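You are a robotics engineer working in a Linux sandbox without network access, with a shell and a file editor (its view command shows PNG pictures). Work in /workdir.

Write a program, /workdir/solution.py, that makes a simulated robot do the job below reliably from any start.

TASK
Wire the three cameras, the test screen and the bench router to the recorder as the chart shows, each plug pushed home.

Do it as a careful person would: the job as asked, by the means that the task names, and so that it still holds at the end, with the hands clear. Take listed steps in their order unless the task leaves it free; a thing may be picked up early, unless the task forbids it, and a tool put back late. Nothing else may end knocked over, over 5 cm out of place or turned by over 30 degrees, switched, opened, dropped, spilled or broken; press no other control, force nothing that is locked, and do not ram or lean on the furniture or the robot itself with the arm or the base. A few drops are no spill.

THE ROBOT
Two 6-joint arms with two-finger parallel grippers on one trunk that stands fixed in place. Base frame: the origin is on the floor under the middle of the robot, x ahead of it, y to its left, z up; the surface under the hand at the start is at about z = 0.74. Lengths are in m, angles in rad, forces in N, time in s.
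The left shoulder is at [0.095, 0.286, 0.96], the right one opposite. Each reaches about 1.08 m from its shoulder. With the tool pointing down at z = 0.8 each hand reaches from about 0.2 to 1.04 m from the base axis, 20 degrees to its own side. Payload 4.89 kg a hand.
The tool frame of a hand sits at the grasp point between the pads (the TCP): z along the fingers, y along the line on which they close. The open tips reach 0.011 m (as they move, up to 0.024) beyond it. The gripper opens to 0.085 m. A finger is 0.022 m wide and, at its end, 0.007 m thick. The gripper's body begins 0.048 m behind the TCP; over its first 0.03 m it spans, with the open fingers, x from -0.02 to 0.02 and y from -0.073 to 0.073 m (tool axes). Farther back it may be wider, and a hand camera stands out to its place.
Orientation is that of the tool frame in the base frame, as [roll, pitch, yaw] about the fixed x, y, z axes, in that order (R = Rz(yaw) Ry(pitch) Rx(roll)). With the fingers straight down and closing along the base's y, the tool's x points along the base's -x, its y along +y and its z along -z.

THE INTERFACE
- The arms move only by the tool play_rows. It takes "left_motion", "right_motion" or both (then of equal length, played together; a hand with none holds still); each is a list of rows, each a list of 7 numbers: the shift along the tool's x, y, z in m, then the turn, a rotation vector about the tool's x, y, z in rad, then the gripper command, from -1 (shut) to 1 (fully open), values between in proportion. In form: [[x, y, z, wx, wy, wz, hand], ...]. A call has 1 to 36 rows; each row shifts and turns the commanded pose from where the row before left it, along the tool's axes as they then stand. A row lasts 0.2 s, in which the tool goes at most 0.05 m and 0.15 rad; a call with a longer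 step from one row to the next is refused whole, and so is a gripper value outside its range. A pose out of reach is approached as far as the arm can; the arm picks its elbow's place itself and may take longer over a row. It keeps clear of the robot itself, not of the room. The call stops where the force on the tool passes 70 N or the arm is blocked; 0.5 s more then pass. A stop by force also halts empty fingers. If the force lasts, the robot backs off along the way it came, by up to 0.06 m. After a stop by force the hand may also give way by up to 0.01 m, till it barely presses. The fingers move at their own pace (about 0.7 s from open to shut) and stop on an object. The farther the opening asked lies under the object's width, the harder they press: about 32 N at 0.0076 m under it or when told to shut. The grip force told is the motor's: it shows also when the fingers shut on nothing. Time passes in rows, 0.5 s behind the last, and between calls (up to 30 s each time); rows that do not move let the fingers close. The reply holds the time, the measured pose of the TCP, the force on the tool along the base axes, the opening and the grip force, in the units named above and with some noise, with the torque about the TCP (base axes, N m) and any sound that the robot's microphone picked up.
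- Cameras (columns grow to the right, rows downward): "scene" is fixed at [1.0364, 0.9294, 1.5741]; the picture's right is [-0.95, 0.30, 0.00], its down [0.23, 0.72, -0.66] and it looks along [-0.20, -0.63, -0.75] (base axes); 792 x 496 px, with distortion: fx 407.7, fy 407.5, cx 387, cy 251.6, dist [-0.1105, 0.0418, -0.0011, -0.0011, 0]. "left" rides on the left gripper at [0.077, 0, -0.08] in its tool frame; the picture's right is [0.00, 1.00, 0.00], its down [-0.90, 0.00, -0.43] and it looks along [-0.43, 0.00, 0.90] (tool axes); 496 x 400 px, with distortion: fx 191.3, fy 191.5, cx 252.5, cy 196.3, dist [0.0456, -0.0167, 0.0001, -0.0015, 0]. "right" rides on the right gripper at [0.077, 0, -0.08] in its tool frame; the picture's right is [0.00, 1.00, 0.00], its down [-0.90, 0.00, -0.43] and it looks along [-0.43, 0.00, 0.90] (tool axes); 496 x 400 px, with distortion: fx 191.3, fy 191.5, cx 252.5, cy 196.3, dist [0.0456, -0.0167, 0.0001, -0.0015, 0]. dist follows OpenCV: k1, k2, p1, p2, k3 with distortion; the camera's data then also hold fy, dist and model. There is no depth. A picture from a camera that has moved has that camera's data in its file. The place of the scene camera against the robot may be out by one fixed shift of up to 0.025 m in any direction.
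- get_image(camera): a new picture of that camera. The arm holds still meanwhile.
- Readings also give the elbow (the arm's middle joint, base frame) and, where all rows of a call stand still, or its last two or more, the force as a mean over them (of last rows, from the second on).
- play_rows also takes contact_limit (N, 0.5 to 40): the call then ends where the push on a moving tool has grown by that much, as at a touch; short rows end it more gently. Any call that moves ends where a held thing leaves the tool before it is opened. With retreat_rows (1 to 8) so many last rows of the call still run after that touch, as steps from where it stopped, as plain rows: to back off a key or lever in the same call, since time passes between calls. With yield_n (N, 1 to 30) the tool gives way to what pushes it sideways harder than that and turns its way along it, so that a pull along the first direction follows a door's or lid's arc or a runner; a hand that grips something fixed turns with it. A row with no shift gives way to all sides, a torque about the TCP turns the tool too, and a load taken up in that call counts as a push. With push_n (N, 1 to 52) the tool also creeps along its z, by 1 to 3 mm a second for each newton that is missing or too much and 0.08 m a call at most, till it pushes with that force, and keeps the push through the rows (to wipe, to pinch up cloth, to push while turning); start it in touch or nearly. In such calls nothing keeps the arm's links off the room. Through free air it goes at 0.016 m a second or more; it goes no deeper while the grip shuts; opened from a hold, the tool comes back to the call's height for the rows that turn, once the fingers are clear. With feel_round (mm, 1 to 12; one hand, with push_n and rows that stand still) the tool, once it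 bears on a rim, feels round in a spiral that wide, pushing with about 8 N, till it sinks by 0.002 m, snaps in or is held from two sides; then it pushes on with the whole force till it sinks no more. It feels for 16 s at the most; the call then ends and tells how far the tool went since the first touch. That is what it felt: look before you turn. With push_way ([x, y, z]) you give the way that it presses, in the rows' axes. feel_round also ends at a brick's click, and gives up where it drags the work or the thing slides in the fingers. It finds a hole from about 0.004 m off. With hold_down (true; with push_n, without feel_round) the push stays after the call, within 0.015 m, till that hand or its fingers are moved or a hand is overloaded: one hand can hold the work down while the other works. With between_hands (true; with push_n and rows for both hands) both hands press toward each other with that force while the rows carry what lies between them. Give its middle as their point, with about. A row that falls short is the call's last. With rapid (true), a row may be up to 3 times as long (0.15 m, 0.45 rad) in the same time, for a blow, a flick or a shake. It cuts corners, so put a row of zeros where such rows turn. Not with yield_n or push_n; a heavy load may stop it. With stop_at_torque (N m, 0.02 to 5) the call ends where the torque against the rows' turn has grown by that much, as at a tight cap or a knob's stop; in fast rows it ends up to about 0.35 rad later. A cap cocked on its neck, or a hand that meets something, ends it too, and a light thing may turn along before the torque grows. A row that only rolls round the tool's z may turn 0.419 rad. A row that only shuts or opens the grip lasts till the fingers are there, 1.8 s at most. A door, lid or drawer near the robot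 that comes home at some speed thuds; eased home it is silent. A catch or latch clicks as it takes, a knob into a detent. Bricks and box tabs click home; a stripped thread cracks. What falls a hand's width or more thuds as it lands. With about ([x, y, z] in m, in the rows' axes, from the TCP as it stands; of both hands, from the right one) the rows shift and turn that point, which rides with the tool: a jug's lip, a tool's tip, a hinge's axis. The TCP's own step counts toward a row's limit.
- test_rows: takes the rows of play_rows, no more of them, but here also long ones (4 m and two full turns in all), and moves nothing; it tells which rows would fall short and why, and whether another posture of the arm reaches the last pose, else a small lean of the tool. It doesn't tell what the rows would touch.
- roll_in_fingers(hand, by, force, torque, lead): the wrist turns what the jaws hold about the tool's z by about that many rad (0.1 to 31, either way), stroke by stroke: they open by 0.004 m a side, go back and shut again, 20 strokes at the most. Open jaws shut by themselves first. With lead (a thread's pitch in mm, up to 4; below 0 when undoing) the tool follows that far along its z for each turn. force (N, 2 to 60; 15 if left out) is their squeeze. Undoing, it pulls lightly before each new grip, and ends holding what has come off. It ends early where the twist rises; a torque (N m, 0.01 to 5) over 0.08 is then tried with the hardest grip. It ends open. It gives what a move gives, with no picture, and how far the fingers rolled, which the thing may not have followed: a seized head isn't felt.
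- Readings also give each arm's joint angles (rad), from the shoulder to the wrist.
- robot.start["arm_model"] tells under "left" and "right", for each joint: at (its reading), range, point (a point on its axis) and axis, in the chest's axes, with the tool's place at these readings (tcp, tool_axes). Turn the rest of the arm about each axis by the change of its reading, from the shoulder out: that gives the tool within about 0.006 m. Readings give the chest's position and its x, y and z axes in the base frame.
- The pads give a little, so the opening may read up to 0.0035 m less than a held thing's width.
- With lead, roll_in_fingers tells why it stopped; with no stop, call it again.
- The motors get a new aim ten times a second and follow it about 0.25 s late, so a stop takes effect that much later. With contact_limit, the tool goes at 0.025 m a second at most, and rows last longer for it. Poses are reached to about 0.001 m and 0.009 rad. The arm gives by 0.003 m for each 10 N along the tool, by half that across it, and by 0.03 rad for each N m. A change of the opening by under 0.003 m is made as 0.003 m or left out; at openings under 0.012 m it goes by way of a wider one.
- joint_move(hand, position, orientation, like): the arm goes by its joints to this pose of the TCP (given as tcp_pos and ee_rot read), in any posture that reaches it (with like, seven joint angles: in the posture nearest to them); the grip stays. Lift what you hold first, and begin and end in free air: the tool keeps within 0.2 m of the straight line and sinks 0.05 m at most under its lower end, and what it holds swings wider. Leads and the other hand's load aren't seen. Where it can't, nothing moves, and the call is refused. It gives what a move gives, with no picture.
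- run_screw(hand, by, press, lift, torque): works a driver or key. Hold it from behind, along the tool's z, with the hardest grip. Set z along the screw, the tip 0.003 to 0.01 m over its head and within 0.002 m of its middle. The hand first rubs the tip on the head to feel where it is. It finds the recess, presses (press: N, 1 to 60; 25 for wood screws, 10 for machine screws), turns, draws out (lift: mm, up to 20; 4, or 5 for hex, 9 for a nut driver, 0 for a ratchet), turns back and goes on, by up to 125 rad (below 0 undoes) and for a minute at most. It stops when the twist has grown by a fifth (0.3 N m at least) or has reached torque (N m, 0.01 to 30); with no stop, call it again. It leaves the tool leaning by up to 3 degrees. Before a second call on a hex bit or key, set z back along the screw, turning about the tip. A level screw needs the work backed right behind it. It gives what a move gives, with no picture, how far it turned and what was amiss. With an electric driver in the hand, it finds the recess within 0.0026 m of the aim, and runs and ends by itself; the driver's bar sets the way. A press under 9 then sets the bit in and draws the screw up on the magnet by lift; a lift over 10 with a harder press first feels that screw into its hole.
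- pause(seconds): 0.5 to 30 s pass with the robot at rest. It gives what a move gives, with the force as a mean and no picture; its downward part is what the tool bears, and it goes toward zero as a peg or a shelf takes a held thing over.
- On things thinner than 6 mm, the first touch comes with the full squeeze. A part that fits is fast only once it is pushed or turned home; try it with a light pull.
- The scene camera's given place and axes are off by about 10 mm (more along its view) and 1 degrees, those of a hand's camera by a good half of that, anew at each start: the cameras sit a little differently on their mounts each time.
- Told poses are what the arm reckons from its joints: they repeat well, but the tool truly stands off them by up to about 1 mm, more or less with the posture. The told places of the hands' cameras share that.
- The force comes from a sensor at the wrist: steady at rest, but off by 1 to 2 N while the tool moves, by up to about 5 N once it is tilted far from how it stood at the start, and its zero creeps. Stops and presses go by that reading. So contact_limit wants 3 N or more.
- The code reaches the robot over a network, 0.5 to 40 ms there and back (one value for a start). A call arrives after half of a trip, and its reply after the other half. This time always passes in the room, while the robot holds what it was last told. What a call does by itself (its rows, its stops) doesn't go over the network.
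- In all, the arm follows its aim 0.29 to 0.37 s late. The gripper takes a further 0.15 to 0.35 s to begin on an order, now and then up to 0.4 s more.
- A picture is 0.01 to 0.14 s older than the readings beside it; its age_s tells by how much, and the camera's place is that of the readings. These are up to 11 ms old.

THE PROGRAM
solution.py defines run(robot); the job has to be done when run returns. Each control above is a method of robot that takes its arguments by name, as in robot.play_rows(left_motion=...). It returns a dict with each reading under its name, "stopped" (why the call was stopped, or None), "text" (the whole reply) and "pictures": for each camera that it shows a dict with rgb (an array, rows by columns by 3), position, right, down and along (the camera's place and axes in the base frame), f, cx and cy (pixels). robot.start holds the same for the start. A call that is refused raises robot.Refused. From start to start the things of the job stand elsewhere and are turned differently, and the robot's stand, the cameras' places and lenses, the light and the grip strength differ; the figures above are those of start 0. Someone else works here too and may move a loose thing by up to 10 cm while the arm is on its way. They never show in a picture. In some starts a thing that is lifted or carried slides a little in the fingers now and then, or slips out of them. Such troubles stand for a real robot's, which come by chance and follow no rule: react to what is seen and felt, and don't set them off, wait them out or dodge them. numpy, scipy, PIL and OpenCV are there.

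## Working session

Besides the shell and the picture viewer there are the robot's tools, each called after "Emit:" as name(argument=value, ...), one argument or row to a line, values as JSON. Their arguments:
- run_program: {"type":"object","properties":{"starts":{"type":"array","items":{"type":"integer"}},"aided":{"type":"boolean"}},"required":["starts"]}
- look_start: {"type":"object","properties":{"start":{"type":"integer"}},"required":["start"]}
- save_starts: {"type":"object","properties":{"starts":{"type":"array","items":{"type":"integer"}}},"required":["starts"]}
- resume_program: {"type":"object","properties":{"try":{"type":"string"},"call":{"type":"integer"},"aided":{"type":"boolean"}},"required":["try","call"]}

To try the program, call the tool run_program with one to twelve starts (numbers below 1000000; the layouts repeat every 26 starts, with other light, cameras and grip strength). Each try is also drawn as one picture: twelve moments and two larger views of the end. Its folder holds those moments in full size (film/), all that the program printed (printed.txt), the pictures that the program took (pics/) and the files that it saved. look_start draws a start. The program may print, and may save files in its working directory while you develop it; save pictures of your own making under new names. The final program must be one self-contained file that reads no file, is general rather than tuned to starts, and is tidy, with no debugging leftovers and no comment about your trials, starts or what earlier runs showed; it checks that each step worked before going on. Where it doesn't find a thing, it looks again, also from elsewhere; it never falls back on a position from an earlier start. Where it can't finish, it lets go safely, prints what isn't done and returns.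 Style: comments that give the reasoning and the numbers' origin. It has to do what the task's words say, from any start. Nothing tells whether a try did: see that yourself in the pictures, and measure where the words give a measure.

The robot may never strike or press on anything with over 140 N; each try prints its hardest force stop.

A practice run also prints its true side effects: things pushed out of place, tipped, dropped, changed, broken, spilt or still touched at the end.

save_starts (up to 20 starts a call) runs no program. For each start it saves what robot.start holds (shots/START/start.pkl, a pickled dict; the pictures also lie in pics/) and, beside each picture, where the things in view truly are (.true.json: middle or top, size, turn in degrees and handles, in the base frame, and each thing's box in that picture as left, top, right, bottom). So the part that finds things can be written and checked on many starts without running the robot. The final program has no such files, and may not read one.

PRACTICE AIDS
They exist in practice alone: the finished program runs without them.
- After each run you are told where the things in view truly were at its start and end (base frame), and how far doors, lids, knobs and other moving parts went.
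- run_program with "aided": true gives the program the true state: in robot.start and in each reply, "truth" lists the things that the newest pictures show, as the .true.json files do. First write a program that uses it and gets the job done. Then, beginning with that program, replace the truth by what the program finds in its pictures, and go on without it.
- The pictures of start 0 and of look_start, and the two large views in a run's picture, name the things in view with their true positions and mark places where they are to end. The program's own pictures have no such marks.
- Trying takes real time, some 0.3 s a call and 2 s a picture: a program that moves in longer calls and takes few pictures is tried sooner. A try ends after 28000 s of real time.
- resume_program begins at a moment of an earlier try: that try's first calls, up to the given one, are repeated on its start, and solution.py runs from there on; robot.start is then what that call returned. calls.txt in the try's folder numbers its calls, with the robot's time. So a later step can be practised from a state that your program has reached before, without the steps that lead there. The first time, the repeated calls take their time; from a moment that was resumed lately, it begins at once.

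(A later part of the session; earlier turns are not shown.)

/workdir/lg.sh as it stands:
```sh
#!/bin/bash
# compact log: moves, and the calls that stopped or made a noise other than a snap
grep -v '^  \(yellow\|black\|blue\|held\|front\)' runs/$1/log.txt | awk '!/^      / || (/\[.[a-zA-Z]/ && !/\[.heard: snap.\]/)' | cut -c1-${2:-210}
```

```bash
cd /workdir && cat src/p5_plan.py; cat dev/review.py dev/show.py
```

```text
# ------------------------------------------------------------------------------ planning

# A grasp's plug is the one taken or, for a hold on the cord, where that plug would lie
# if the cord ran straight from the fingers. Its use is "push", "shift" or "cord".
Grasp = namedtuple("Grasp", "pose opening plug use cost")
Move = namedtuple("Move", "lead goal grasp cost")    # bring lead.plug to where goal lies
TILTS = (5, 15, 25, 32, 38, 43)                      # degrees; more tilt gives more reach


def hand_gap(points, pose, opening):
    """Distance from each point to the hand, with the space between its fingers."""
    x, y, z = ((points - pose.p) @ pose.R).T
    depth, _, outer = finger_outline(z, opening)
    parts = [(abs(x) - depth, abs(y) - outer, z - FINGER_END),
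             (abs(x + 0.030) - 0.030, abs(y) - 0.018, abs(z + 0.105) - 0.024),    # cable block
             (abs(x - 0.051) - 0.051, abs(y) - 0.030, abs(z + 0.100) - 0.022)]    # camera
    return box_gap(np.moveaxis(parts, 1, 2)).min(0)


def device_skin():
    """Points 6 mm apart on the fronts and the tops of the devices."""
    points = []
    for box in DEVICES[:-1]:
        xs, ys, zs = (np.linspace(a, b, int((b - a) / 0.006) + 2) for a, b in box.reshape(3, 2))
        points += [*itertools.product(xs, ys[:1], zs), *itertools.product(xs, ys[:6], zs[-1:])]
        if box[4] == 0:                          # the steel foot that it is screwed down by
            points += itertools.product(xs.mean() + np.array([-0.009, 0, 0.009]), (-0.019, -0.01), [0.003])
    return np.array(points)


DEVICE_SKIN = device_skin()


def room_at(pose, opening):
    """Distance from the hand, and from the wrist's links, to the devices and the chart."""
    near = DEVICE_SKIN[abs(DEVICE_SKIN[:, 0] - pose.p[0]) < 0.17]
    wrist = device_gap(pose.p - 0.24 * pose.R[:, 2]) - 0.09
    return hand_gap(near, pose, opening).min(initial=wrist)


def lead_points(leads):
    """Points along the cords and, a cord's radius deep, in the upper edges of the plugs."""
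    points = [np.zeros((0, 3))]
    for lead in leads:
        lying = lead.cord[:, 2:] < 2 * CORD_RADIUS
        points.append(np.where(lying, lead.cord * [1, 1, 0] + CORD_RADIUS * UP, lead.cord))
        for plug in lead[:2]:
            edges = np.array(list(itertools.product(np.linspace(-1, 1, 5), (-1, 1), [1]))) * (plug.half - CORD_RADIUS)
            points += [plug.p + edges @ plug.R.T, np.linspace(plug.tail, plug.tip, 8)]
    return np.vstack(points)


def grasp_pose(point, heading, tilt, lean, opening, floor):
    """The pose that has the pads' low corners on either side of the point, and the
    lower fingertip (8 mm thick there) at the height floor."""
    pose = Pose(point, heading, tilt, lean)
    upward = turned("ZX", heading, lean)[:, 2]
    corner = floor + (opening / 2 + 0.008) * abs(np.sin(lean))
    return pose.moved(upward * (corner - point[2]) / upward[2] - pose.R @ [FINGER_HALF, 0, FINGER_END])


def plug_grasp(plug, tilt, lean=0, play=0.010, raised=0.0):
    """The fingers on the sides of the body, slanting back over the cord: they end 5 mm
    short of its front, and the hand stays clear of the device that it goes into."""
    # Only pads that lie flat on most of the body bear the push into a socket.
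    square = tilt >= 15 and not lean and not raised and abs(plug.pitch) < 0.2 and plug.sure
    cost = abs(tilt - 25) / 80 if square else abs(tilt - 10) / 80 + (lean / 22) ** 2 + 8 * raised * (tilt + 10)
    tilt, lean, opening = np.radians(tilt), np.radians(lean), plug.size.width + play
    floor = max(plug.p[2] - plug.half[2] - 0.001, raised) + 0.0015
    pose = grasp_pose(plug.along(plug.half[0] - 0.031 + 0.012 * tilt), near_facing(plug.heading), tilt, lean, opening, floor)
    return Grasp(pose, opening, plug, "push" if square else "shift", cost + 50 * (0.01 - play) + 2 * (not plug.sure))


def cord_grasp(lead, k, turn, tilt):
    """The fingers on the cord's point k, turned off its line by so many degrees."""
    way = lead.cord[k - 2] - lead.cord[k + 2]
    heading, turn, point = np.arctan2(way[1], way[0]), np.radians(turn), lead.cord[k]
    opening = 0.014 + 0.012 * abs(np.sin(turn))
    pose = grasp_pose(point - 0.006 * level(heading + turn), near_facing(heading + turn), np.radians(tilt),
                      0.0, opening, max(point[2] - 0.008, 0.0))
    raised = max(point[2] - 0.008, 0.0) + lead.plug.half[2] - point[2]
    plug = Plug(lead.plug.kind, point + (0.025 + k * CORD_STEP) * level(heading) + raised * UP, heading)
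    cost = 0.9 + 9 * k * CORD_STEP + abs(np.sin(turn)) + tilt / 150 + 0.1 * (np.cos(turn) < 0)
    return Grasp(pose, opening, plug, "cord", cost)


def all_grasps(lead):
    # Leaning lifts one fingertip, which must not pass over the plug's upper edge.
    leans = [lean for lean in (0, -9, 9, -17, 17) if lead.plug.size.width * abs(lean) < 0.24]
    for option in itertools.product(TILTS, leans, (0.010, 0.006), (0.0, 0.004)):
        yield plug_grasp(lead.plug, *option)
    for option in itertools.product(range(3, len(lead.cord) - 14, 2), (0, -20, 20, -40, 40, 180, 150, 210), (5, 25, 40)):
        yield cord_grasp(lead, *option)


def clear_grasps(arm, grasps, others, failures):
    """The best of the grasps that keep clear of the devices and of the other leads'
    points. What has failed nearby counts against them."""
    found = []
    for grasp in sorted(grasps, key=lambda option: option.cost):
        if sum(other.cost < grasp.cost for other in found if other.use == grasp.use) >= 10:
            continue
        near = others[abs(others - grasp.pose.p).max(1) < 0.17]
        # A cord on the table at most gets nudged; one in the air could catch on the hand.
        margin = CORD_RADIUS + 0.004 * ramp(near[:, 2], 0.012, 0.02) + 0.001 * (grasp.use == "cord")
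        foreign = (hand_gap(near, grasp.pose, grasp.opening) - margin).min(initial=1)
        if foreign < 0 or arm.spare_reach(grasp.pose) < 0.004:
            continue
        room = room_at(grasp.pose, grasp.opening)
        if room > 0.002:
            failed = sum(np.linalg.norm(other.pose.p - grasp.pose.p) < 0.015 for other in failures if other.use == grasp.use)
            cost = grasp.cost + 0.4 * ramp(foreign, 0.005, 0) + 0.4 * ramp(room, 0.008, 0.002) + 1.5 * failed ** 2
            found.append(grasp._replace(cost=cost))
    return sorted(found, key=lambda option: option.cost)


def carried(pose, plug, goal):
    """Where the hand that took the plug at this pose has to be for it to lie at the goal."""
    turn = near_facing(goal.heading) - near_facing(plug.heading)
    there = Pose(goal.p, pose.heading + turn, pose.tilt + (plug.pitch if goal.socket else 0), pose.lean)
    return there.moved(there.R @ ((pose.p - plug.p) @ pose.R))


def draped(lead, goal):
    """How the lead will lie once its plug is at the goal, and its slack; None if the
    cord does not reach. The cord is so stiff that a loose far end is pulled or pushed
    to keep 0.31 m from the first bend, and it lies much like a Bezier curve."""
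    other = lead.other
    if other.socket is None:
        knee = goal.along(-0.06) * [1, 1, 0]
        reach = 0.31 - (0.025 * ramp(other.p[1], -0.15, -0.05) if goal.socket else 0)
        way = unit(other.tail - knee)
        shift = min(reach - np.linalg.norm(other.tail - knee), 0.1)
        way = unit(way + other.R[:, 0])
        heading = np.arctan2(way[1], way[0])
        other = Plug(other.kind, other.p + shift * level(heading), other.heading if goal.socket else heading)
    t = np.linspace(0, 1, 48)[:, None]
    handles = np.linspace(0.02, 0.22, 11)[:, None, None]
    curves = ((1 - t) ** 2 * (1 + 2 * t) * goal.tail + t ** 2 * (3 - 2 * t) * other.tail
              - 3 * handles * t * (1 - t) * ((1 - t) * goal.R[:, 0] + t * other.R[:, 0]))
    lengths = np.linalg.norm(np.diff(curves, axis=1), axis=2).sum(1)
    if lengths[1] > CORD_LENGTH - 0.01 and other.socket:
        return None, 0.0
    cord = curves[np.argmin(abs(lengths - CORD_LENGTH))]
    cord[:, 2] = CORD_RADIUS + sum(end.p[2] * ramp(np.linalg.norm(cord - end.tail, axis=1), 0.14, 0.03)
                                   for end in (goal, other) if end.socket)
    return Lead(goal, other, cord), max(CORD_LENGTH - lengths[2], 0)


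def is_inner(lead):
    """Whether lead.plug is the end for the recorder: the cameras stand to its left, the
    screen and the router to its right."""
    if lead.other.socket:
        return lead.other.socket not in RECORDER
    return (lead.plug.p[0] > lead.other.p[0]) == (lead.plug.kind == "yellow")


def own_trouble(arm, lead):
    """About how many extra moves it takes because of where this loose plug lies."""
    plug = lead.plug
    x, y, _ = plug.p
    # The open hand needs 60 mm beside a plug, and its back more.
    needed = 0.06 * abs(np.cos(plug.heading)) - 0.07 * np.sin(plug.heading)
    trouble = 1.3 * ramp(-y - needed, 0.015, -0.005) + 2 * ramp(-y, 0.035, 0.02)
    trouble += 1.5 * ramp(table_margin(plug.p), 0.035, 0.0)
    trouble += 2.0 * ramp(arm.spare_reach(plug_grasp(plug, 38).pose), 0.02, 0.0)
    if is_inner(lead) and plug.kind == "yellow":     # its cord would pass under the next leads
        trouble += 2.0 * ramp(x, 0.14, 0.22)
    return trouble


def burial(plug, points, margin):
    """About how many extra moves it takes because these points lie in the way of a plug."""
    points = points[abs(points - plug.p).max(1) < 0.12]
    if not len(points):
        return 0.0
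    x, y, _ = ((points - plug.p) @ turned("Z", plug.heading)).T
    beside = box_gap(np.c_[abs(x + 0.006 + 0.4 * points[:, 2]) - 0.016 - 0.3 * points[:, 2], abs(y) - plug.half[1]]).min()
    return 1.3 * ramp(beside, 0.02 + margin, 0.012) + 1.2 * ramp(beside, 0.004 + margin, -0.002)


def loose_ends(leads):
    """Each loose plug as its lead, with that plug first, and the other leads."""
    return [(end, [other for other in leads if other is not lead])
            for lead in leads for end in (lead, lead.reversed()) if end.plug.socket is None]


def trouble_with(arm, lead, others, points, margin):
    """The extra moves that this lead needs, and causes for the others."""
    own = loose_ends([lead])
    total = sum(own_trouble(arm, end) + burial(end.plug, points, margin) for end, _ in own)
    covering = lead_points([lead])
    # A lead that is in at both ends cannot be moved off again.
    return total + (1 if own else 2) * sum(burial(end.plug, covering, margin) for end, _ in loose_ends(others))


def sockets_for(lead, leads, chart):
    """The sockets that lead.plug may go into, each with a cost for being out of turn. The
    recorder's ends go in first, which leaves the loose ends spread out to both sides;
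    then the devices follow from the recorder outward. So no plug is carried back across
    a seated one, which would loop its cord round that one."""
    taken = {plug.socket for other in leads for plug in other[:2]}
    free = [name for name, (kind, _) in SOCKETS.items() if name not in taken]
    if lead.other.socket:
        names = [chart[lead.other.socket]]
    else:
        names = [name for name in RECORDER if SOCKETS[name][0] == lead.plug.kind and is_inner(lead)]
    options = []
    for name in set(names) & set(free):
        x = SOCKETS[name][1]
        cost = 0.0
        if name not in RECORDER:
            cost += 0.5 * sum(other in RECORDER for other in free)
            cost += 5.0 * sum(0 < SOCKETS[other][1] / x < 1 for other in free if other not in RECORDER)
            cost += 5.0 * any(SOCKETS[other][0] == "yellow" != lead.plug.kind for other in free)
        for end, _ in loose_ends(leads):
            # Another lead whose inner end has yet to come back past this socket.
            past = (end.plug.p[0] - x) * np.sign(x - end.other.p[0])
            if end.plug is not lead.plug and is_inner(end) and (end.plug.kind == "yellow") != (lead.plug.kind == "yellow"):
                cost += 1.5 * ramp(past, 0.0, 0.04)
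        options.append((name, cost))
    return options


def resting_places(lead):
    """Places to lay lead.plug down, along the row and clear of devices and table edge."""
    plug = lead.plug
    outward = np.pi * (is_inner(lead) != (plug.kind == "yellow"))
    for dx, y in itertools.product((-0.08, -0.04, 0, 0.04, 0.08, 0.13, 0.18, 0.24), (-0.085, -0.113, -0.141, -0.17)):
        spot = np.array([min(plug.p[0] + dx * np.cos(outward), TABLE_RIGHT - 0.05), y, plug.half[2]])
        if np.linalg.norm(spot - plug.p) > 0.02:
            yield Plug(plug.kind, spot, outward)


def plan(arm, leads, seats, chart, failures):
    """The best next move, or None: a plug into a socket, or to a freer place. Its cost is
    counted in moves: those that it adds, less those that it spares later on."""
    best = Move(None, None, None, np.inf)
    for lead, others in loose_ends(leads):
        plug, points = lead.plug, lead_points(others)
        grasps = clear_grasps(arm, all_grasps(lead), points, failures)
        sockets = [(seats[name], cost) for name, cost in sockets_for(lead, leads, chart)]
        places = [(goal, 2.0 + np.linalg.norm(goal.p - plug.p)) for goal in resting_places(lead)]

        def ready(options):
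            return any(serves(arm, grasp, seat) for grasp in options for seat, _ in sockets or [(None, 0)])

        before = trouble_with(arm, lead, others, points, 0.004)
        if not ready(grasps):
            before += max(1.3 - own_trouble(arm, lead) - burial(plug, points, 0.004), 0.3)
        for goal, cost in sockets + places:
            after, slack = draped(lead, goal)
            if not after or table_margin(after.other.p) < min(table_margin(lead.other.p), 0.015) - 0.002:
                continue
            change = trouble_with(arm, after, others, points, 0.006 + 0.1 * slack) - before
            # Much slack throws the cord about, unless both its ends are fast.
            cost += 0 if goal.socket and lead.other.socket else 4 * ramp(slack, 0.05, 0.25)
            grasp = cost + change < best.cost and next((g for g in grasps if serves(arm, g, goal)), None)
            if not grasp:
                continue
            if not goal.socket:
                change += 1.3 * (not ready(clear_grasps(arm, [plug_grasp(goal, tilt) for tilt in TILTS], points, [])))
                cost += 6.0 * ramp(change, -0.5, -0.2)       # a shift that frees nothing comes last
            best = min(best, Move(lead, goal, grasp, cost + change + grasp.cost), key=lambda move: move.cost)
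    return best if best.lead else None


def serves(arm, grasp, goal):
    """Whether this grasp can bring the plug to the goal; None stands for any socket."""
    if goal is None or goal.socket and grasp.use != "push":
        return grasp.use == "push"
    there = carried(grasp.pose, grasp.plug, goal)
    return arm.spare_reach(there) > 0.004 and (bool(goal.socket) or room_at(there, grasp.opening) > 0.004)


exec(open('/workdir/dev/load.py').read())
run=sys.argv[1]; pick=[int(a) for a in sys.argv[2:]]
start,R=rec(run); ims=[]; cur=[]; n=-1
res=0.00075 if 0<len(pick)<=4 else 0.0015
for i,r in enumerate(R):
    if r.get('tag')=='survey': cur.append(r)
    elif r.get('note')=='survey':
        n+=1
        if not pick or n in pick:
            im,to=ortho([getview(start,c) for c in cur],res); drawleads(im,to,fancy(r['leads']))
            if i+1<len(R) and R[i+1].get('note')=='move':
                m=fancy(R[i+1]['move']); cv2.arrowedLine(im,tuple(map(int,to(m.lead.plug.p))),tuple(map(int,to(m.goal.p))),(0,0,0),1,cv2.LINE_AA,4)
            cv2.putText(im,f"{n} c{r['call']}",(5,15),0,0.5,(0,0,200),1); ims.append(im)
        cur=[]
mont(ims,'/workdir/v/a.png',1 if res<0.001 else 2)
def show(x):
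    if isinstance(x,Lead): return show(x.plug)+'~'+show(x.other)
    if x.socket: return x.socket
    return f'{x.kind[:3]}({x.p[0]*1000:.0f},{x.p[1]*1000:.0f},{x.p[2]*1000:.0f} h{np.degrees(wrap(x.heading-FACING)+FACING):.0f} p{np.degrees(x.pitch):.0f})'
def truthplugs(T,fr):
    out=[]
    for t in T or []:
        if 'plug' in t['name']:
            k=t['name'].split()[0]; h=np.radians(t['yaw']+90)-np.arctan2(fr[0][1,0],fr[0][0,0])
            c=np.array(t['centre']); c[2]=(c[2]+np.mean(t['foot_top_z']))/2
            out.append(Plug(k,(c-fr[1])@fr[0]-level(h)*(KINDS[k].nose-0.01)/2,h,np.radians(t['tilt']-90)))
    return out
```

Emit:
run_program(
  starts=[1,16,19,24],
  aided=true,
)

```text
start 1: the program ran to its end; ended at 1489 s after 819 calls; force stops 0; side effects: none; picture: runs/009_start1/film.png
truly, at the start (base frame, m): yellow video lead middle [0.832, 0.601, 0.743]; yellow video plug middle [0.96, 0.754, 0.746], turned -40.0 degrees; yellow video plug middle [0.703, 0.448, 0.746], turned 140.0 degrees; yellow video lead middle [0.88, 0.498, 0.743]; yellow video plug middle [1.008, 0.651, 0.746], turned -40.0 degrees; yellow video plug middle [0.75, 0.347, 0.747], turned 137.0 degrees; yellow video lead middle [0.798, 0.403, 0.744]; yellow video plug middle [0.933, 0.55, 0.747], turned -43.0 degrees; yellow video plug middle [0.663, 0.255, 0.746], turned 137.0 degrees; black screen lead middle [0.489, 0.169, 0.743]; black screen plug middle [0.637, 0.303, 0.746], turned -48.0 degrees; black screen plug middle [0.341, 0.035, 0.746], turned 132.0 degrees; blue network lead middle [0.455, 0.235, 0.743]; blue network plug middle [0.611, 0.364, 0.746], turned -50.0 degrees; blue network plug middle [0.3, 0.105, 0.746], turned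 130.0 degrees
truly, at the end (base frame, m): yellow video lead middle [0.729, 0.485, 0.752]; yellow video plug middle [0.843, 0.624, 0.746], turned -55.0 degrees; yellow video plug middle [0.752, 0.314, 0.78], turned -135.0 degrees; yellow video lead middle [0.832, 0.482, 0.751]; yellow video plug middle [0.906, 0.645, 0.746], turned -23.0 degrees; yellow video plug middle [0.811, 0.374, 0.781], turned -135.0 degrees; yellow video lead middle [0.842, 0.497, 0.753]; yellow video plug middle [0.972, 0.635, 0.747], turned -49.0 degrees; yellow video plug middle [0.782, 0.344, 0.78], turned -137.0 degrees; black screen lead middle [0.554, 0.27, 0.753]; black screen plug middle [0.421, 0.134, 0.746], turned 153.0 degrees; blue network lead middle [0.508, 0.238, 0.753]; blue network plug middle [0.679, 0.237, 0.78], turned -135.0 degrees; small white bulb middle [1.206, 0.866, 0.772], turned -135.0 degrees
5

start 16: the program ran to its end; ended at 1240 s after 702 calls; force stops 0; side effects: none; picture: runs/009_start16/film.png
truly, at the start (base frame, m): yellow video lead middle [0.85, 0.562, 0.743]; yellow video plug middle [0.984, 0.71, 0.746], turned -42.0 degrees; yellow video plug middle [0.717, 0.414, 0.746], turned 138.0 degrees; yellow video lead middle [0.864, 0.442, 0.744]; yellow video plug middle [1.021, 0.563, 0.746], turned -54.0 degrees; yellow video plug middle [0.7, 0.334, 0.747], turned 118.0 degrees; yellow video lead middle [0.768, 0.322, 0.744]; yellow video plug middle [0.93, 0.43, 0.747], turned -70.0 degrees; yellow video plug middle [0.626, 0.182, 0.746], turned 138.0 degrees; black screen lead middle [0.671, 0.186, 0.743]; black screen plug middle [0.81, 0.33, 0.746], turned -44.0 degrees; black screen plug middle [0.533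, 0.043, 0.746], turned 136.0 degrees; blue network lead middle [0.468, 0.191, 0.743]; blue network plug middle [0.618, 0.327, 0.746], turned -48.0 degrees; blue network plug middle [0.319, 0.055, 0.746], turned 132.0 degrees; caddy leaflet middle [0.828, -0.199, 0.873], turned 45.0 degrees
truly, at the end (base frame, m): yellow video lead middle [0.815, 0.43, 0.76]; yellow video plug middle [0.958, 0.449, 0.78], turned -135.0 degrees; yellow video plug middle [0.788, 0.279, 0.78], turned -136.0 degrees; yellow video lead middle [0.864, 0.463, 0.766]; yellow video plug middle [1.015, 0.506, 0.78], turned -135.0 degrees; yellow video plug middle [0.817, 0.309, 0.78], turned -136.0 degrees; yellow video lead middle [0.808, 0.448, 0.76]; yellow video plug middle [0.901, 0.393, 0.78], turned -136.0 degrees; yellow video plug middle [0.847, 0.338, 0.78], turned -135.0 degrees; black screen lead middle [0.629, 0.262, 0.761]; black screen plug middle [0.749, 0.241, 0.78], turned -135.0 degrees; black screen plug middle [0.636, 0.128, 0.78], turned -135.0 degrees; blue network lead middle [0.573, 0.19, 0.76]; blue network plug middle [0.714, 0.202, 0.78], turned -134.0 degrees; blue network plug middle [0.553, 0.041, 0.78], turned -135.0 degrees; small white bulb middle [1.241, 0.831, 0.772], turned -135.0 degrees
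10

start 19: the program ran to its end; ended at 1066 s after 607 calls; force stops 0; side effects: none; picture: runs/009_start19/film.png
truly, at the start (base frame, m): yellow video lead middle [0.857, 0.555, 0.743]; yellow video plug middle [0.99, 0.697, 0.746], turned -53.0 degrees; yellow video plug middle [0.731, 0.405, 0.746], turned 136.0 degrees; yellow video lead middle [0.877, 0.567, 0.744]; yellow video plug middle [1.034, 0.69, 0.746], turned -52.0 degrees; yellow video plug middle [0.717, 0.448, 0.746], turned 127.0 degrees; yellow video lead middle [0.824, 0.36, 0.743]; yellow video plug middle [0.965, 0.501, 0.746], turned -45.0 degrees; yellow video plug middle [0.685, 0.216, 0.747], turned 138.0 degrees; black screen lead middle [0.61, 0.161, 0.743]; black screen plug middle [0.77, 0.28, 0.749], turned -55.0 degrees; black screen plug middle [0.453, 0.038, 0.746], turned 127.0 degrees; blue network lead middle [0.497, 0.185, 0.743]; blue network plug middle [0.639, 0.33, 0.746], turned -44.0 degrees; blue network plug middle [0.356, 0.04, 0.746], turned 136.0 degrees; caddy leaflet middle [0.828, -0.199, 0.873], turned 45.0 degrees
truly, at the end (base frame, m): yellow video lead middle [0.815, 0.429, 0.759]; yellow video plug middle [0.958, 0.449, 0.779], turned -135.0 degrees; yellow video plug middle [0.788, 0.279, 0.78], turned -135.0 degrees; yellow video lead middle [0.807, 0.448, 0.761]; yellow video plug middle [0.901, 0.393, 0.78], turned -135.0 degrees; yellow video plug middle [0.847, 0.338, 0.78], turned -135.0 degrees; yellow video lead middle [0.865, 0.463, 0.763]; yellow video plug middle [1.014, 0.506, 0.78], turned -135.0 degrees; yellow video plug middle [0.817, 0.309, 0.78], turned -135.0 degrees; black screen lead middle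 [0.63, 0.262, 0.76]; black screen plug middle [0.749, 0.241, 0.779], turned -135.0 degrees; black screen plug middle [0.636, 0.128, 0.78], turned -135.0 degrees; blue network lead middle [0.573, 0.192, 0.765]; blue network plug middle [0.714, 0.202, 0.78], turned -135.0 degrees; blue network plug middle [0.553, 0.041, 0.78], turned -135.0 degrees; small white bulb middle [1.241, 0.831, 0.772], turned -135.0 degrees
10

start 24: the program ran to its end; ended at 1653 s after 866 calls; force stops 0; side effects: none; picture: runs/009_start24/film.png
truly, at the start (base frame, m): yellow video lead middle [0.934, 0.564, 0.744]; yellow video plug middle [1.09, 0.69, 0.746], turned -52.0 degrees; yellow video plug middle [0.772, 0.449, 0.746], turned 125.0 degrees; yellow video lead middle [0.882, 0.543, 0.743]; yellow video plug middle [0.999, 0.704, 0.746], turned -37.0 degrees; yellow video plug middle [0.763, 0.384, 0.746], turned 140.0 degrees; yellow video lead middle [0.735, 0.267, 0.743]; yellow video plug middle [0.875, 0.404, 0.746], turned -49.0 degrees; yellow video plug middle [0.581, 0.15, 0.746], turned 117.0 degrees; black screen lead middle [0.648, 0.165, 0.745]; black screen plug middle [0.781, 0.312, 0.746], turned -40.0 degrees; black screen plug middle [0.504, 0.03, 0.746], turned 131.0 degrees; blue network lead middle [0.517, 0.2, 0.743]; blue network plug middle [0.658, 0.346, 0.746], turned -44.0 degrees; blue network plug middle [0.377, 0.054, 0.746], turned 136.0 degrees; caddy leaflet middle [0.828, -0.199, 0.873], turned 45.0 degrees
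truly, at the end (base frame, m): yellow video lead middle [0.783, 0.375, 0.766]; yellow video plug middle [0.901, 0.392, 0.78], turned -133.0 degrees; yellow video plug middle [0.847, 0.338, 0.78], turned -135.0 degrees; yellow video lead middle [0.741, 0.438, 0.755]; yellow video plug middle [0.837, 0.575, 0.746], turned -55.0 degrees; yellow video plug middle [0.817, 0.308, 0.78], turned -134.0 degrees; yellow video lead middle [0.812, 0.43, 0.769]; yellow video plug middle [0.958, 0.449, 0.78], turned -135.0 degrees; yellow video plug middle [0.788, 0.279, 0.78], turned -135.0 degrees; black screen lead middle [0.683, 0.267, 0.772]; black screen plug middle [0.749, 0.241, 0.78], turned -135.0 degrees; black screen plug middle [0.636, 0.128, 0.78], turned -136.0 degrees; blue network lead middle [0.561, 0.183, 0.75]; blue network plug middle [0.714, 0.202, 0.78], turned -134.0 degrees; blue network plug middle [0.42, 0.048, 0.746], turned 137.0 degrees
8
```

```bash
cd /workdir; ./lg.sh 009_start1 170
```

```text
mount [-0.0034 -0.0001  0.0049 -0.0049 -0.002  -0.0028] origin [0.8232 0.3633 0.74  ] counts [5 3 6 7 6 9 6 5 6 4]
MOVE 0 yel(188,-36,7 h1 p1) -> yel(108,-113,6 h0 p0) -1.82 shift [ 1.  5. 17.] [182. -43.  31.] 0.66
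  there [np.float32(1.0), np.float32(1.0)]
  close 0.82 yel(188,-36,6 h6 p0) error [-2.1  0.5  0.2  3.5  0.   0.   3.1]
MOVE 1 yel(-215,-55,7 h178 p3) -> yel(-295,-113,6 h180 p0) -6.18 shift [178.   5.  -9.] [-209.  -59.   33.] 0.99
  there [np.float32(1.0), np.float32(1.0)]
  close 0.9 yel(-214,-55,6 h178 p0) error [-0.7  0.4 -0.5 -2.7  0.  -2.  -4.5]
      92 169 {'contact_limit': 4.0} p [-288.6 -116.8   35.5] F [-0.5  0.1 -0.4] w 13.2 37.5 ["stopped in row 2 (left hand): the force on the tool changed by as much as wa
MOVE 2 yel(87,-104,8 h17 p-5) -> CAM 2 -2.0 push [17. 25.  0.] [  77. -108.   28.] 0.0
  there [np.float32(1.0), np.float32(1.0)]
  close 0.75 yel(88,-104,7 h19 p-2) error [-1.1 -0.2 -1.4 -0.5 -1.7  0.   3.3]
MOVE 3 bla(173,-89,6 h178 p-1) -> SCREEN 0.18 push [178.  25.   0.] [184. -89.  28.] 0.0
  there [np.float32(0.92), np.float32(0.99)]
  close 0.94 bla(173,-89,6 h177 p-0) error [-0.7  0.3 -0.  -0.2 -0.   0.  -0.9]
MOVE 4 yel(-297,-114,14 h160 p4) -> yel(-297,-85,6 h180 p0) 0.38 push [160.  25.   0.] [-287. -118.   34.] 0.1
  there [np.float32(0.61), np.float32(0.54)]
  close 0.72 yel(-299,-111,6 h167 p0) error [-0.7  0.9 -0.6 -7.7  0.  -2.  -3.8]
  FAILED
MOVE 5 yel(-298,-115,10 h162 p11) -> yel(-298,-85,6 h180 p0) 0.54 shift [162.  15.   9.] [-289. -114.   32.] 0.41
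  there [np.float32(1.0), np.float32(1.0)]
  close 0.36 yel(-299,-115,8 h156 p2) error [ -0.9  -3.2   0.6 -19.3   2.4  -2.   -1.1]
      229 400 {'contact_limit': 4.0} p [-287.8 -114.9   39.2] F [-0.2  0.1  0.5] w 22.7 0.0 ["stopped in row 2 (left hand): the force on the tool changed by as much as wa
  FAILED
MOVE 6 blu(550,-187,6 h-8 p-0) -> blu(510,-170,6 h0 p0) 0.68 push [-8. 25.  0.] [ 538. -185.   28.] 0.0
  there [np.float32(1.0), np.float32(1.0)]
  close 0.79 blu(550,-187,6 h-5 p-0) error [-1.1 -0.2  0.1  0.2 -0.   0.   0.4]
MOVE 7 blu(117,-149,6 h164 p-0) -> NET -0.05 push [164.  25.   0.] [ 129. -152.   28.] 0.0
  there [np.float32(1.0), np.float32(1.0)]
  close 0.74 blu(117,-149,6 h164 p0) error [ 0.2  0.1  0.1  2.4  0.   0.  -0.1]
  FAILED
MOVE 8 yel(24,-144,7 h3 p-1) -> CAM 3 0.57 push [ 3. 25.  0.] [  13. -145.   28.] 0.0
  there [np.float32(1.0), np.float32(1.0)]
  close 0.9 yel(24,-144,6 h4 p0) error [-1.5  1.   0.1 -1.   0.   0.   1.6]
MOVE 9 yel(-298,-115,10 h162 p10) -> yel(-258,-85,6 h180 p0) -0.12 cord [174.   5.   0.] [-266. -124.   34.] 1.18
  there [np.float32(0.64), np.float32(0.91)]
  FAILED
MOVE 10 yel(-298,-115,10 h161 p10) -> yel(-258,-85,6 h180 p0) -0.24 cord [2. 5. 0.] [-250. -124.   34.] 1.36
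  there [np.float32(0.62), np.float32(0.97)]
  FAILED
MOVE 11 yel(-401,-70,7 h147 p1) -> yel(-401,-141,6 h180 p0) 0.61 push [147.  32.   0.] [-390.  -77.   28.] 0.09
  there [np.float32(1.0), np.float32(1.0)]
  close 0.78 yel(-402,-69,6 h150 p0) error [-0.5 -0.3  0.2 -2.7  0.   0.  -3.5]
MOVE 12 blu(116,-149,6 h163 p-0) -> NET 1.5 push [163.  25.   0.] [ 127. -153.   28.] 1.5
  there [np.float32(1.0), np.float32(1.0)]
  close 0.62 blu(116,-149,6 h162 p-0) error [ 0.2  0.1  0.1  1.4 -0.   0.  -0.1]
MOVE 13 yel(-237,-174,7 h186 p1) -> yel(-197,-170,6 h180 p0) 1.73 shift [186.  15.  -9.] [-228. -177.   30.] 0.23
  there [np.float32(1.0), np.float32(1.0)]
  close 0.9 yel(-236,-174,6 h184 p0) error [-1.   0.6  0.1 -0.2  0.   0.  -4.7]
MOVE 14 yel(-297,-111,7 h176 p0) -> yel(-257,-113,6 h180 p0) 2.31 cord [167.  25.   0.] [-236. -119.   26.] 1.38
  there [np.float32(1.0), np.float32(1.0)]
MOVE 15 yel(-244,-87,7 h144 p1) -> yel(-244,-113,6 h180 p0) 0.6 push [144.  25.   0.] [-235.  -94.   28.] 0.0
  there [np.float32(1.0), np.float32(1.0)]
  close 0.73 yel(-243,-87,6 h143 p0) error [-0.7  0.7 -1.3  1.6  0.  -4.   0.7]
MOVE 16 yel(-250,-112,7 h159 p2) -> yel(-250,-85,6 h180 p0) 1.13 push [159.  25.   0.] [-240. -116.   28.] 0.0
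  there [np.float32(1.0), np.float32(1.0)]
  close 0.79 yel(-250,-112,6 h159 p-0) error [-0.4 -0.4 -0.5  3.7 -0.  -3.   0.3]
MOVE 17 yel(-10,-110,8 h15 p-5) -> yel(120,-141,6 h0 p0) 0.15 shift [15. 15. 17.] [ -16. -120.   32.] 1.03
  there [np.float32(1.0), np.float32(1.0)]
  close 0.79 yel(-10,-111,6 h23 p0) error [-1.6  0.4 -0.4  2.2  0.   0.   4.8]
MOVE 18 yel(122,-141,7 h-3 p3) -> CAM 1 0.29 push [-3. 25.  0.] [ 111. -141.   28.] 0.0
  there [np.float32(1.0), np.float32(1.0)]
  close 0.88 yel(122,-141,6 h-4 p0) error [-1.2  0.9 -1.5 -1.3  0.  -5.   2.9]
  FAILED
MOVE 19 yel(-258,-93,7 h154 p3) -> yel(-298,-85,6 h180 p0) 0.88 push [154.  25.   0.] [-248.  -98.   28.] 0.0
  there [np.float32(1.0), np.float32(1.0)]
  close 0.75 yel(-258,-93,7 h154 p0) error [-1.2  0.3 -1.2  2.4  0.3 -5.   1.2]
MOVE 20 yel(107,-139,7 h25 p-3) -> CAM 1 0.09 push [25. 32.  0.] [  96. -145.   28.] 0.09
  there [np.float32(1.0), np.float32(1.0)]
  close 0.74 yel(108,-139,7 h24 p-3) error [-1.2  1.  -1.4 -1.5 -3.5  0.   2.7]
MOVE 21 yel(-300,-159,77 h192 p0) -> yel(-340,-141,6 h180 p0) 2.16 cord [192.   5.   0.] [-266. -151.  105.] 1.07
  there [np.float32(0.15), np.float32(0.0)]
  FAILED
MOVE 22 yel(-292,-211,88 h204 p0) -> yel(-332,-141,6 h180 p0) -0.14 cord [204.   5.   0.] [-258. -196.  100.] 1.07
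  there [np.float32(0.46), np.float32(0.0)]
  FAILED
MOVE 23 yel(-261,-249,80 h215 p0) -> yel(-341,-141,6 h180 p0) -1.08 cord [215.   5.   0.] [-232. -229.  103.] 1.07
  there [np.float32(0.09), np.float32(0.0)]
  FAILED
```

```bash
cd /workdir && ./lg.sh 009_start24 170
```

```text
mount [ 0.0014 -0.0003 -0.0028 -0.0005  0.0112  0.0003] origin [0.8579 0.3268 0.7405] counts [ 5  4  6  8  7 10  7  6  8  3]
MOVE 0 yel(-67,-41,6 h176 p-0) -> yel(-107,-170,6 h180 p0) -0.71 shift [176.  15.  -9.] [-59. -46.  30.] 0.44
  there [np.float32(1.0), np.float32(1.0)]
  close 0.97 yel(-67,-42,6 h175 p0) error [ 0.   0.5  0.7 -0.7  0.2  0.  -3.4]
MOVE 1 yel(-27,-146,7 h-9 p-1) -> CAM 1 0.12 push [-9. 25.  0.] [ -38. -144.   28.] 0.21
  there [np.float32(1.0), np.float32(1.0)]
  close 0.96 yel(-26,-146,6 h-11 p0) error [-0.2  1.4  0.5 -1.1  0.   0.   1.1]
MOVE 2 bla(63,-44,6 h182 p-0) -> bla(-177,-85,6 h180 p0) 1.25 shift [182.   5.  -9.] [ 69. -47.  30.] 0.6
  there [np.float32(0.86), np.float32(0.86)]
  close 1.0 bla(63,-44,6 h182 p-0) error [ 0.4  1.1  0.4 -0.4 -0.   0.  -0.8]
MOVE 3 bla(-179,-85,7 h177 p4) -> bla(-259,-85,6 h180 p0) -0.66 push [177.  25.   0.] [-168.  -86.   28.] 0.0
  there [np.float32(0.89), np.float32(1.0)]
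  close 0.99 bla(-178,-85,8 h177 p3) error [-0.1  0.4  1.1 -0.1  2.6 -4.  -0.2]
MOVE 4 yel(27,-107,7 h4 p-2) -> yel(27,-141,6 h0 p0) 1.45 shift [ 4. 15.  9.] [  18. -112.   30.] 0.56
  there [np.float32(1.0), np.float32(1.0)]
  close 0.97 yel(26,-107,6 h6 p0) error [-0.3  0.5  0.7  1.2  0.   0.   4.4]
MOVE 5 yel(27,-138,7 h-5 p-0) -> CAM 2 2.4 push [-5. 25.  0.] [  16. -137.   28.] 0.0
  there [np.float32(1.0), np.float32(1.0)]
  close 0.97 yel(27,-138,6 h-5 p-0) error [-0.5  0.8  0.6 -0.3 -0.   0.   1. ]
MOVE 6 yel(255,-69,7 h22 p-1) -> CAM 3 0.52 push [22. 25.  0.] [245. -73.  28.] 0.0
  there [np.float32(1.0), np.float32(1.0)]
  close 0.93 yel(255,-69,6 h22 p-0) error [ 0.2  1.2  0.7 -1.7 -0.   0.  -0.9]
MOVE 7 blu(129,-154,7 h181 p1) -> NET 0.0 push [181.  25.   0.] [ 141. -154.   28.] 0.0
  there [np.float32(1.0), np.float32(1.0)]
  close 0.95 blu(130,-154,6 h180 p0) error [ 0.6  1.2  0.6 -0.5  0.   0.  -2.7]
MOVE 8 bla(136,-72,6 h15 p1) -> bla(176,-141,6 h0 p0) 0.69 shift [15.  5.  0.] [130. -74.  26.] 0.06
  there [np.float32(0.92), np.float32(0.91)]
  close 1.0 bla(136,-72,6 h14 p-0) error [ 0.1  0.4  0.5  0.2 -0.3  0.  -0.3]
MOVE 9 yel(-330,-105,7 h171 p0) -> GATE 2.0 push [171.  25.   0.] [-319. -106.   28.] 0.0
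  there [np.float32(1.0), np.float32(1.0)]
  close 0.96 yel(-330,-105,6 h169 p0) error [ 0.8  0.4  0.7 -1.   0.   0.  -0.6]
MOVE 10 yel(-280,-160,7 h184 p1) -> yel(-240,-141,6 h180 p0) 1.82 push [184.  25.   0.] [-269. -160.   28.] 0.0
  there [np.float32(1.0), np.float32(1.0)]
  close 0.95 yel(-279,-160,6 h182 p0) error [-0.1  1.2  0.6  0.2  0.   0.  -0.3]
MOVE 11 yel(-241,-140,7 h170 p2) -> yel(-281,-141,6 h180 p0) 0.13 push [170.  25.   0.] [-230. -142.   28.] 0.0
  there [np.float32(1.0), np.float32(1.0)]
  close 0.96 yel(-241,-140,6 h170 p0) error [ 0.6  0.5  0.7 -0.3  0.   0.  -2. ]
MOVE 12 yel(-148,-182,7 h149 p1) -> STAIRS 1.99 push [149.  25.   0.] [-138. -188.   28.] 0.32
  there [np.float32(1.0), np.float32(1.0)]
  close 0.91 yel(-148,-182,6 h149 p0) error [ 0.3  1.2  0.7 -0.1  0.   0.  -3.7]
MOVE 13 bla(-217,-98,6 h166 p-1) -> SCREEN 2.93 push [166.  25.   0.] [-207. -101.   28.] 0.0
  there [np.float32(0.95), np.float32(0.92)]
  close 1.0 bla(-217,-98,6 h165 p1) error [-0.2  0.8  0.5 -0.7  0.6  0.  -0.7]
MOVE 14 bla(237,-175,6 h25 p0) -> TEST SCREEN 6.5 push [25. 25.  0.] [ 227. -180.   28.] 0.0
  there [np.float32(0.93), np.float32(1.0)]
  close 1.0 bla(238,-175,6 h25 p0) error [0.7 1.  0.4 0.2 0.  0.  0.5]
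MOVE 15 blu(506,-151,6 h6 p0) -> blu(506,-113,6 h0 p0) 8.04 push [ 6. 25.  0.] [ 494. -152.   28.] 0.0
  there [np.float32(1.0), np.float32(1.0)]
  close 0.95 blu(506,-151,6 h7 p0) error [0.2 0.8 0.6 0.  0.  0.  1.4]
MOVE 16 blu(506,-112,7 h4 p2) -> blu(506,-85,6 h0 p0) 8.03 push [ 4. 25.  0.] [ 494. -113.   28.] 0.0
  there [np.float32(1.0), np.float32(1.0)]
  close 0.96 blu(506,-112,6 h1 p0) error [0.5 1.7 0.5 0.5 0.  0.  2.2]
MOVE 17 blu(506,-84,6 h8 p0) -> blu(506,-113,6 h0 p0) 8.03 push [ 8. 25.  0.] [494. -86.  28.] 0.0
  there [np.float32(1.0), np.float32(1.0)]
  close 0.96 blu(506,-84,6 h6 p0) error [-0.   1.2  0.4 -0.1  0.   0.   1. ]
MOVE 18 blu(506,-111,6 h4 p0) -> blu(506,-85,6 h0 p0) 8.03 push [ 4. 25.  0.] [ 494. -112.   28.] 0.0
  there [np.float32(1.0), np.float32(1.0)]
  close 0.95 blu(506,-111,6 h3 p-0) error [ 0.   1.1  0.5  1.  -0.   0.   1.8]
MOVE 19 blu(506,-84,6 h7 p0) -> blu(506,-113,6 h0 p0) 8.03 push [ 7. 25.  0.] [494. -85.  28.] 0.0
  there [np.float32(1.0), np.float32(1.0)]
  close 0.95 blu(506,-84,6 h5 p0) error [-0.1  1.2  0.4  0.4  0.   0.   1.8]
MOVE 20 blu(506,-111,6 h3 p0) -> blu(506,-85,6 h0 p0) 8.03 push [ 3. 25.  0.] [ 494. -112.   28.] 0.0
  there [np.float32(1.0), np.float32(1.0)]
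  close 0.96 blu(506,-111,6 h3 p0) error [-0.4  1.4  0.5  0.7  0.   0.   1.3]
MOVE 21 blu(506,-83,6 h8 p0) -> blu(506,-113,6 h0 p0) 8.03 push [ 8. 25.  0.] [494. -85.  28.] 0.0
  there [np.float32(1.0), np.float32(1.0)]
  close 0.94 blu(505,-83,6 h6 p0) error [-0.1  1.2  0.5  0.   0.   0.   1.1]
MOVE 22 blu(506,-111,7 h5 p1) -> blu(506,-85,6 h0 p0) 8.03 push [ 5. 25.  0.] [ 494. -112.   28.] 0.0
  there [np.float32(1.0), np.float32(1.0)]
  close 0.93 blu(506,-111,6 h2 p0) error [-0.2  1.3  0.4  0.1  0.   0.   1.6]
MOVE 23 blu(506,-83,6 h7 p-0) -> blu(506,-113,6 h0 p0) 8.03 push [ 7. 25.  0.] [494. -85.  28.] 0.0
  there [np.float32(1.0), np.float32(1.0)]
  close 0.91 blu(505,-84,6 h6 p-0) error [ 0.1  1.1  0.4 -0.4 -0.   0.   0.4]
```

```bash
cd /workdir && python dev/review.py 009_start24 0 2 3 5 7 9 12 13 14 15
```

```text
(no output)
```

View /workdir/v/a.png

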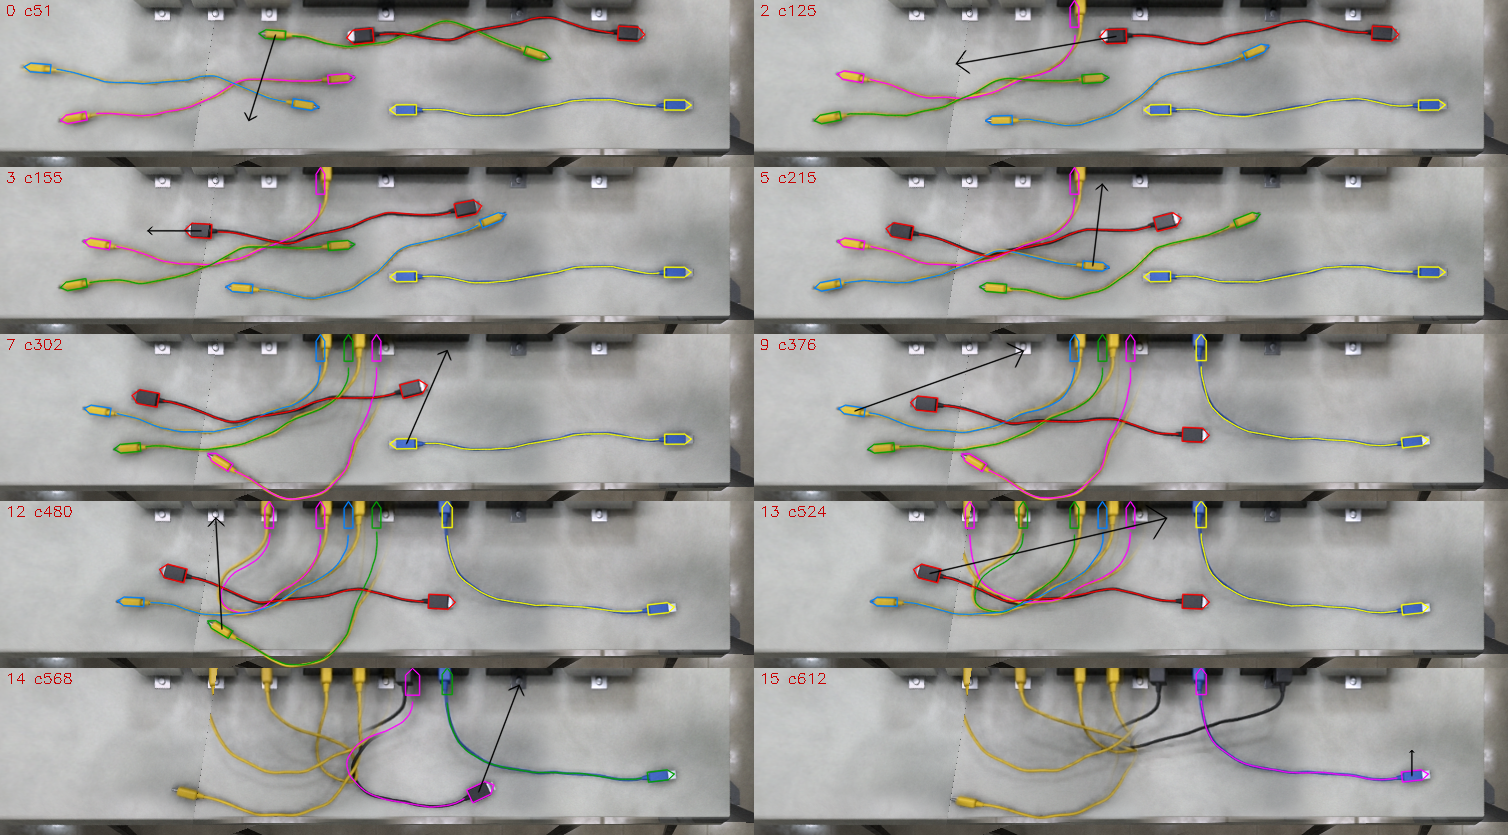

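```bash
cd /workdir && python dev/review.py 009_start1 0 2 4 7 9 13 15 17 19 21; grep -A32 'MOVE 7 ' runs/009_start1/log.txt | cut -c1-200 | tail -22
```

```text
      289 524 {'contact_limit': 7.0} p [190.7 -43.7  61.4] F [-0.9  0.2 -0.8] w 15.1 37.6 
      290 525  p [189.7 -44.   61.6] F [-0.7  0.1 -0.6] w 15.1 37.2 
  front [189.9 -32.4  40.2  91.    0. ]
      292 526  p [190.2 -40.   61.7] F [-0.7 -0.1 -0.6] w 15.1 37.7 
      293 527  p [189.5 -38.6  61.6] F [-0.8 -1.  -0.5] w 15.1 37.7 
      294 528  p [189.6 -38.4  61.9] F [-1.1 -6.8 -0.1] w 15.1 37.9 
      295 528  p [189.7 -38.3  62. ] F [ -1.1 -13.4   1.2] w 15.1 37.8 
      296 529  p [189.5 -37.9  62.1] F [ -0.2 -19.7   2.2] w 15.1 37.8 
      297 530  p [189.5 -37.7  62.2] F [ -0.6 -24.2   2.3] w 15.1 37.9 
      298 531  p [189.5 -37.7  62.4] F [  1.3 -29.6   3.1] w 15.1 37.9 
      299 532  p [189.4 -37.6  62.4] F [  1.7 -36.5   4.1] w 15.1 37.4 
      300 533  p [189.5 -37.5  62.5] F [-0.6  0.1 -0.8] w 14.8 37.4 
      301 534  p [188.5 -62.3  62.5] F [-1.3  0.6 -0.9] w 14.8 38.1 
      302 540 {'contact_limit': 7.0} p [ 128.4 -153.7   88.5] F [-0.8  0.4 -0.4] w 15.1 37.9 
      303 543 {'contact_limit': 4.0} p [ 128.4 -152.7   29.2] F [-1.  -0.1 -0.1] w 14.8 37.6 
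      304 545  p [ 128.4 -152.7   29. ] F [-0.8 -0.1  0.2] w 22.7 0.0 
      305 547 {'contact_limit': 7.0} p [ 148.2 -157.8   74.4] F [-1.3  0.4 -0.5] w 22.7 0.0 
      306 551 {'contact_limit': 7.0} p [ 149.2 -158.8  159.7] F [-0.8  0.3 -0.4] w 22.7 0.0 
  FAILED
  yellow [(155, 17), (182, 37)] ['CAM 2~yel(-298,-115,10 h160 p11)', 'yel(24,-144,7 h3 p-1)~yel(-374,-179,6 h187 p-0)', 'yel(-17,-95,7 h17 p-1)~yel(-402,-70,7 h148 p0)']
  black [(40, 8), (69, 36)] ['SCREEN~bla(446,-122,6 h18 p0)']
  blue [(31, 15), (47, 21)] ['blu(505,-169,6 h12 p0)~blu(116,-149,6 h163 p-0)']
```

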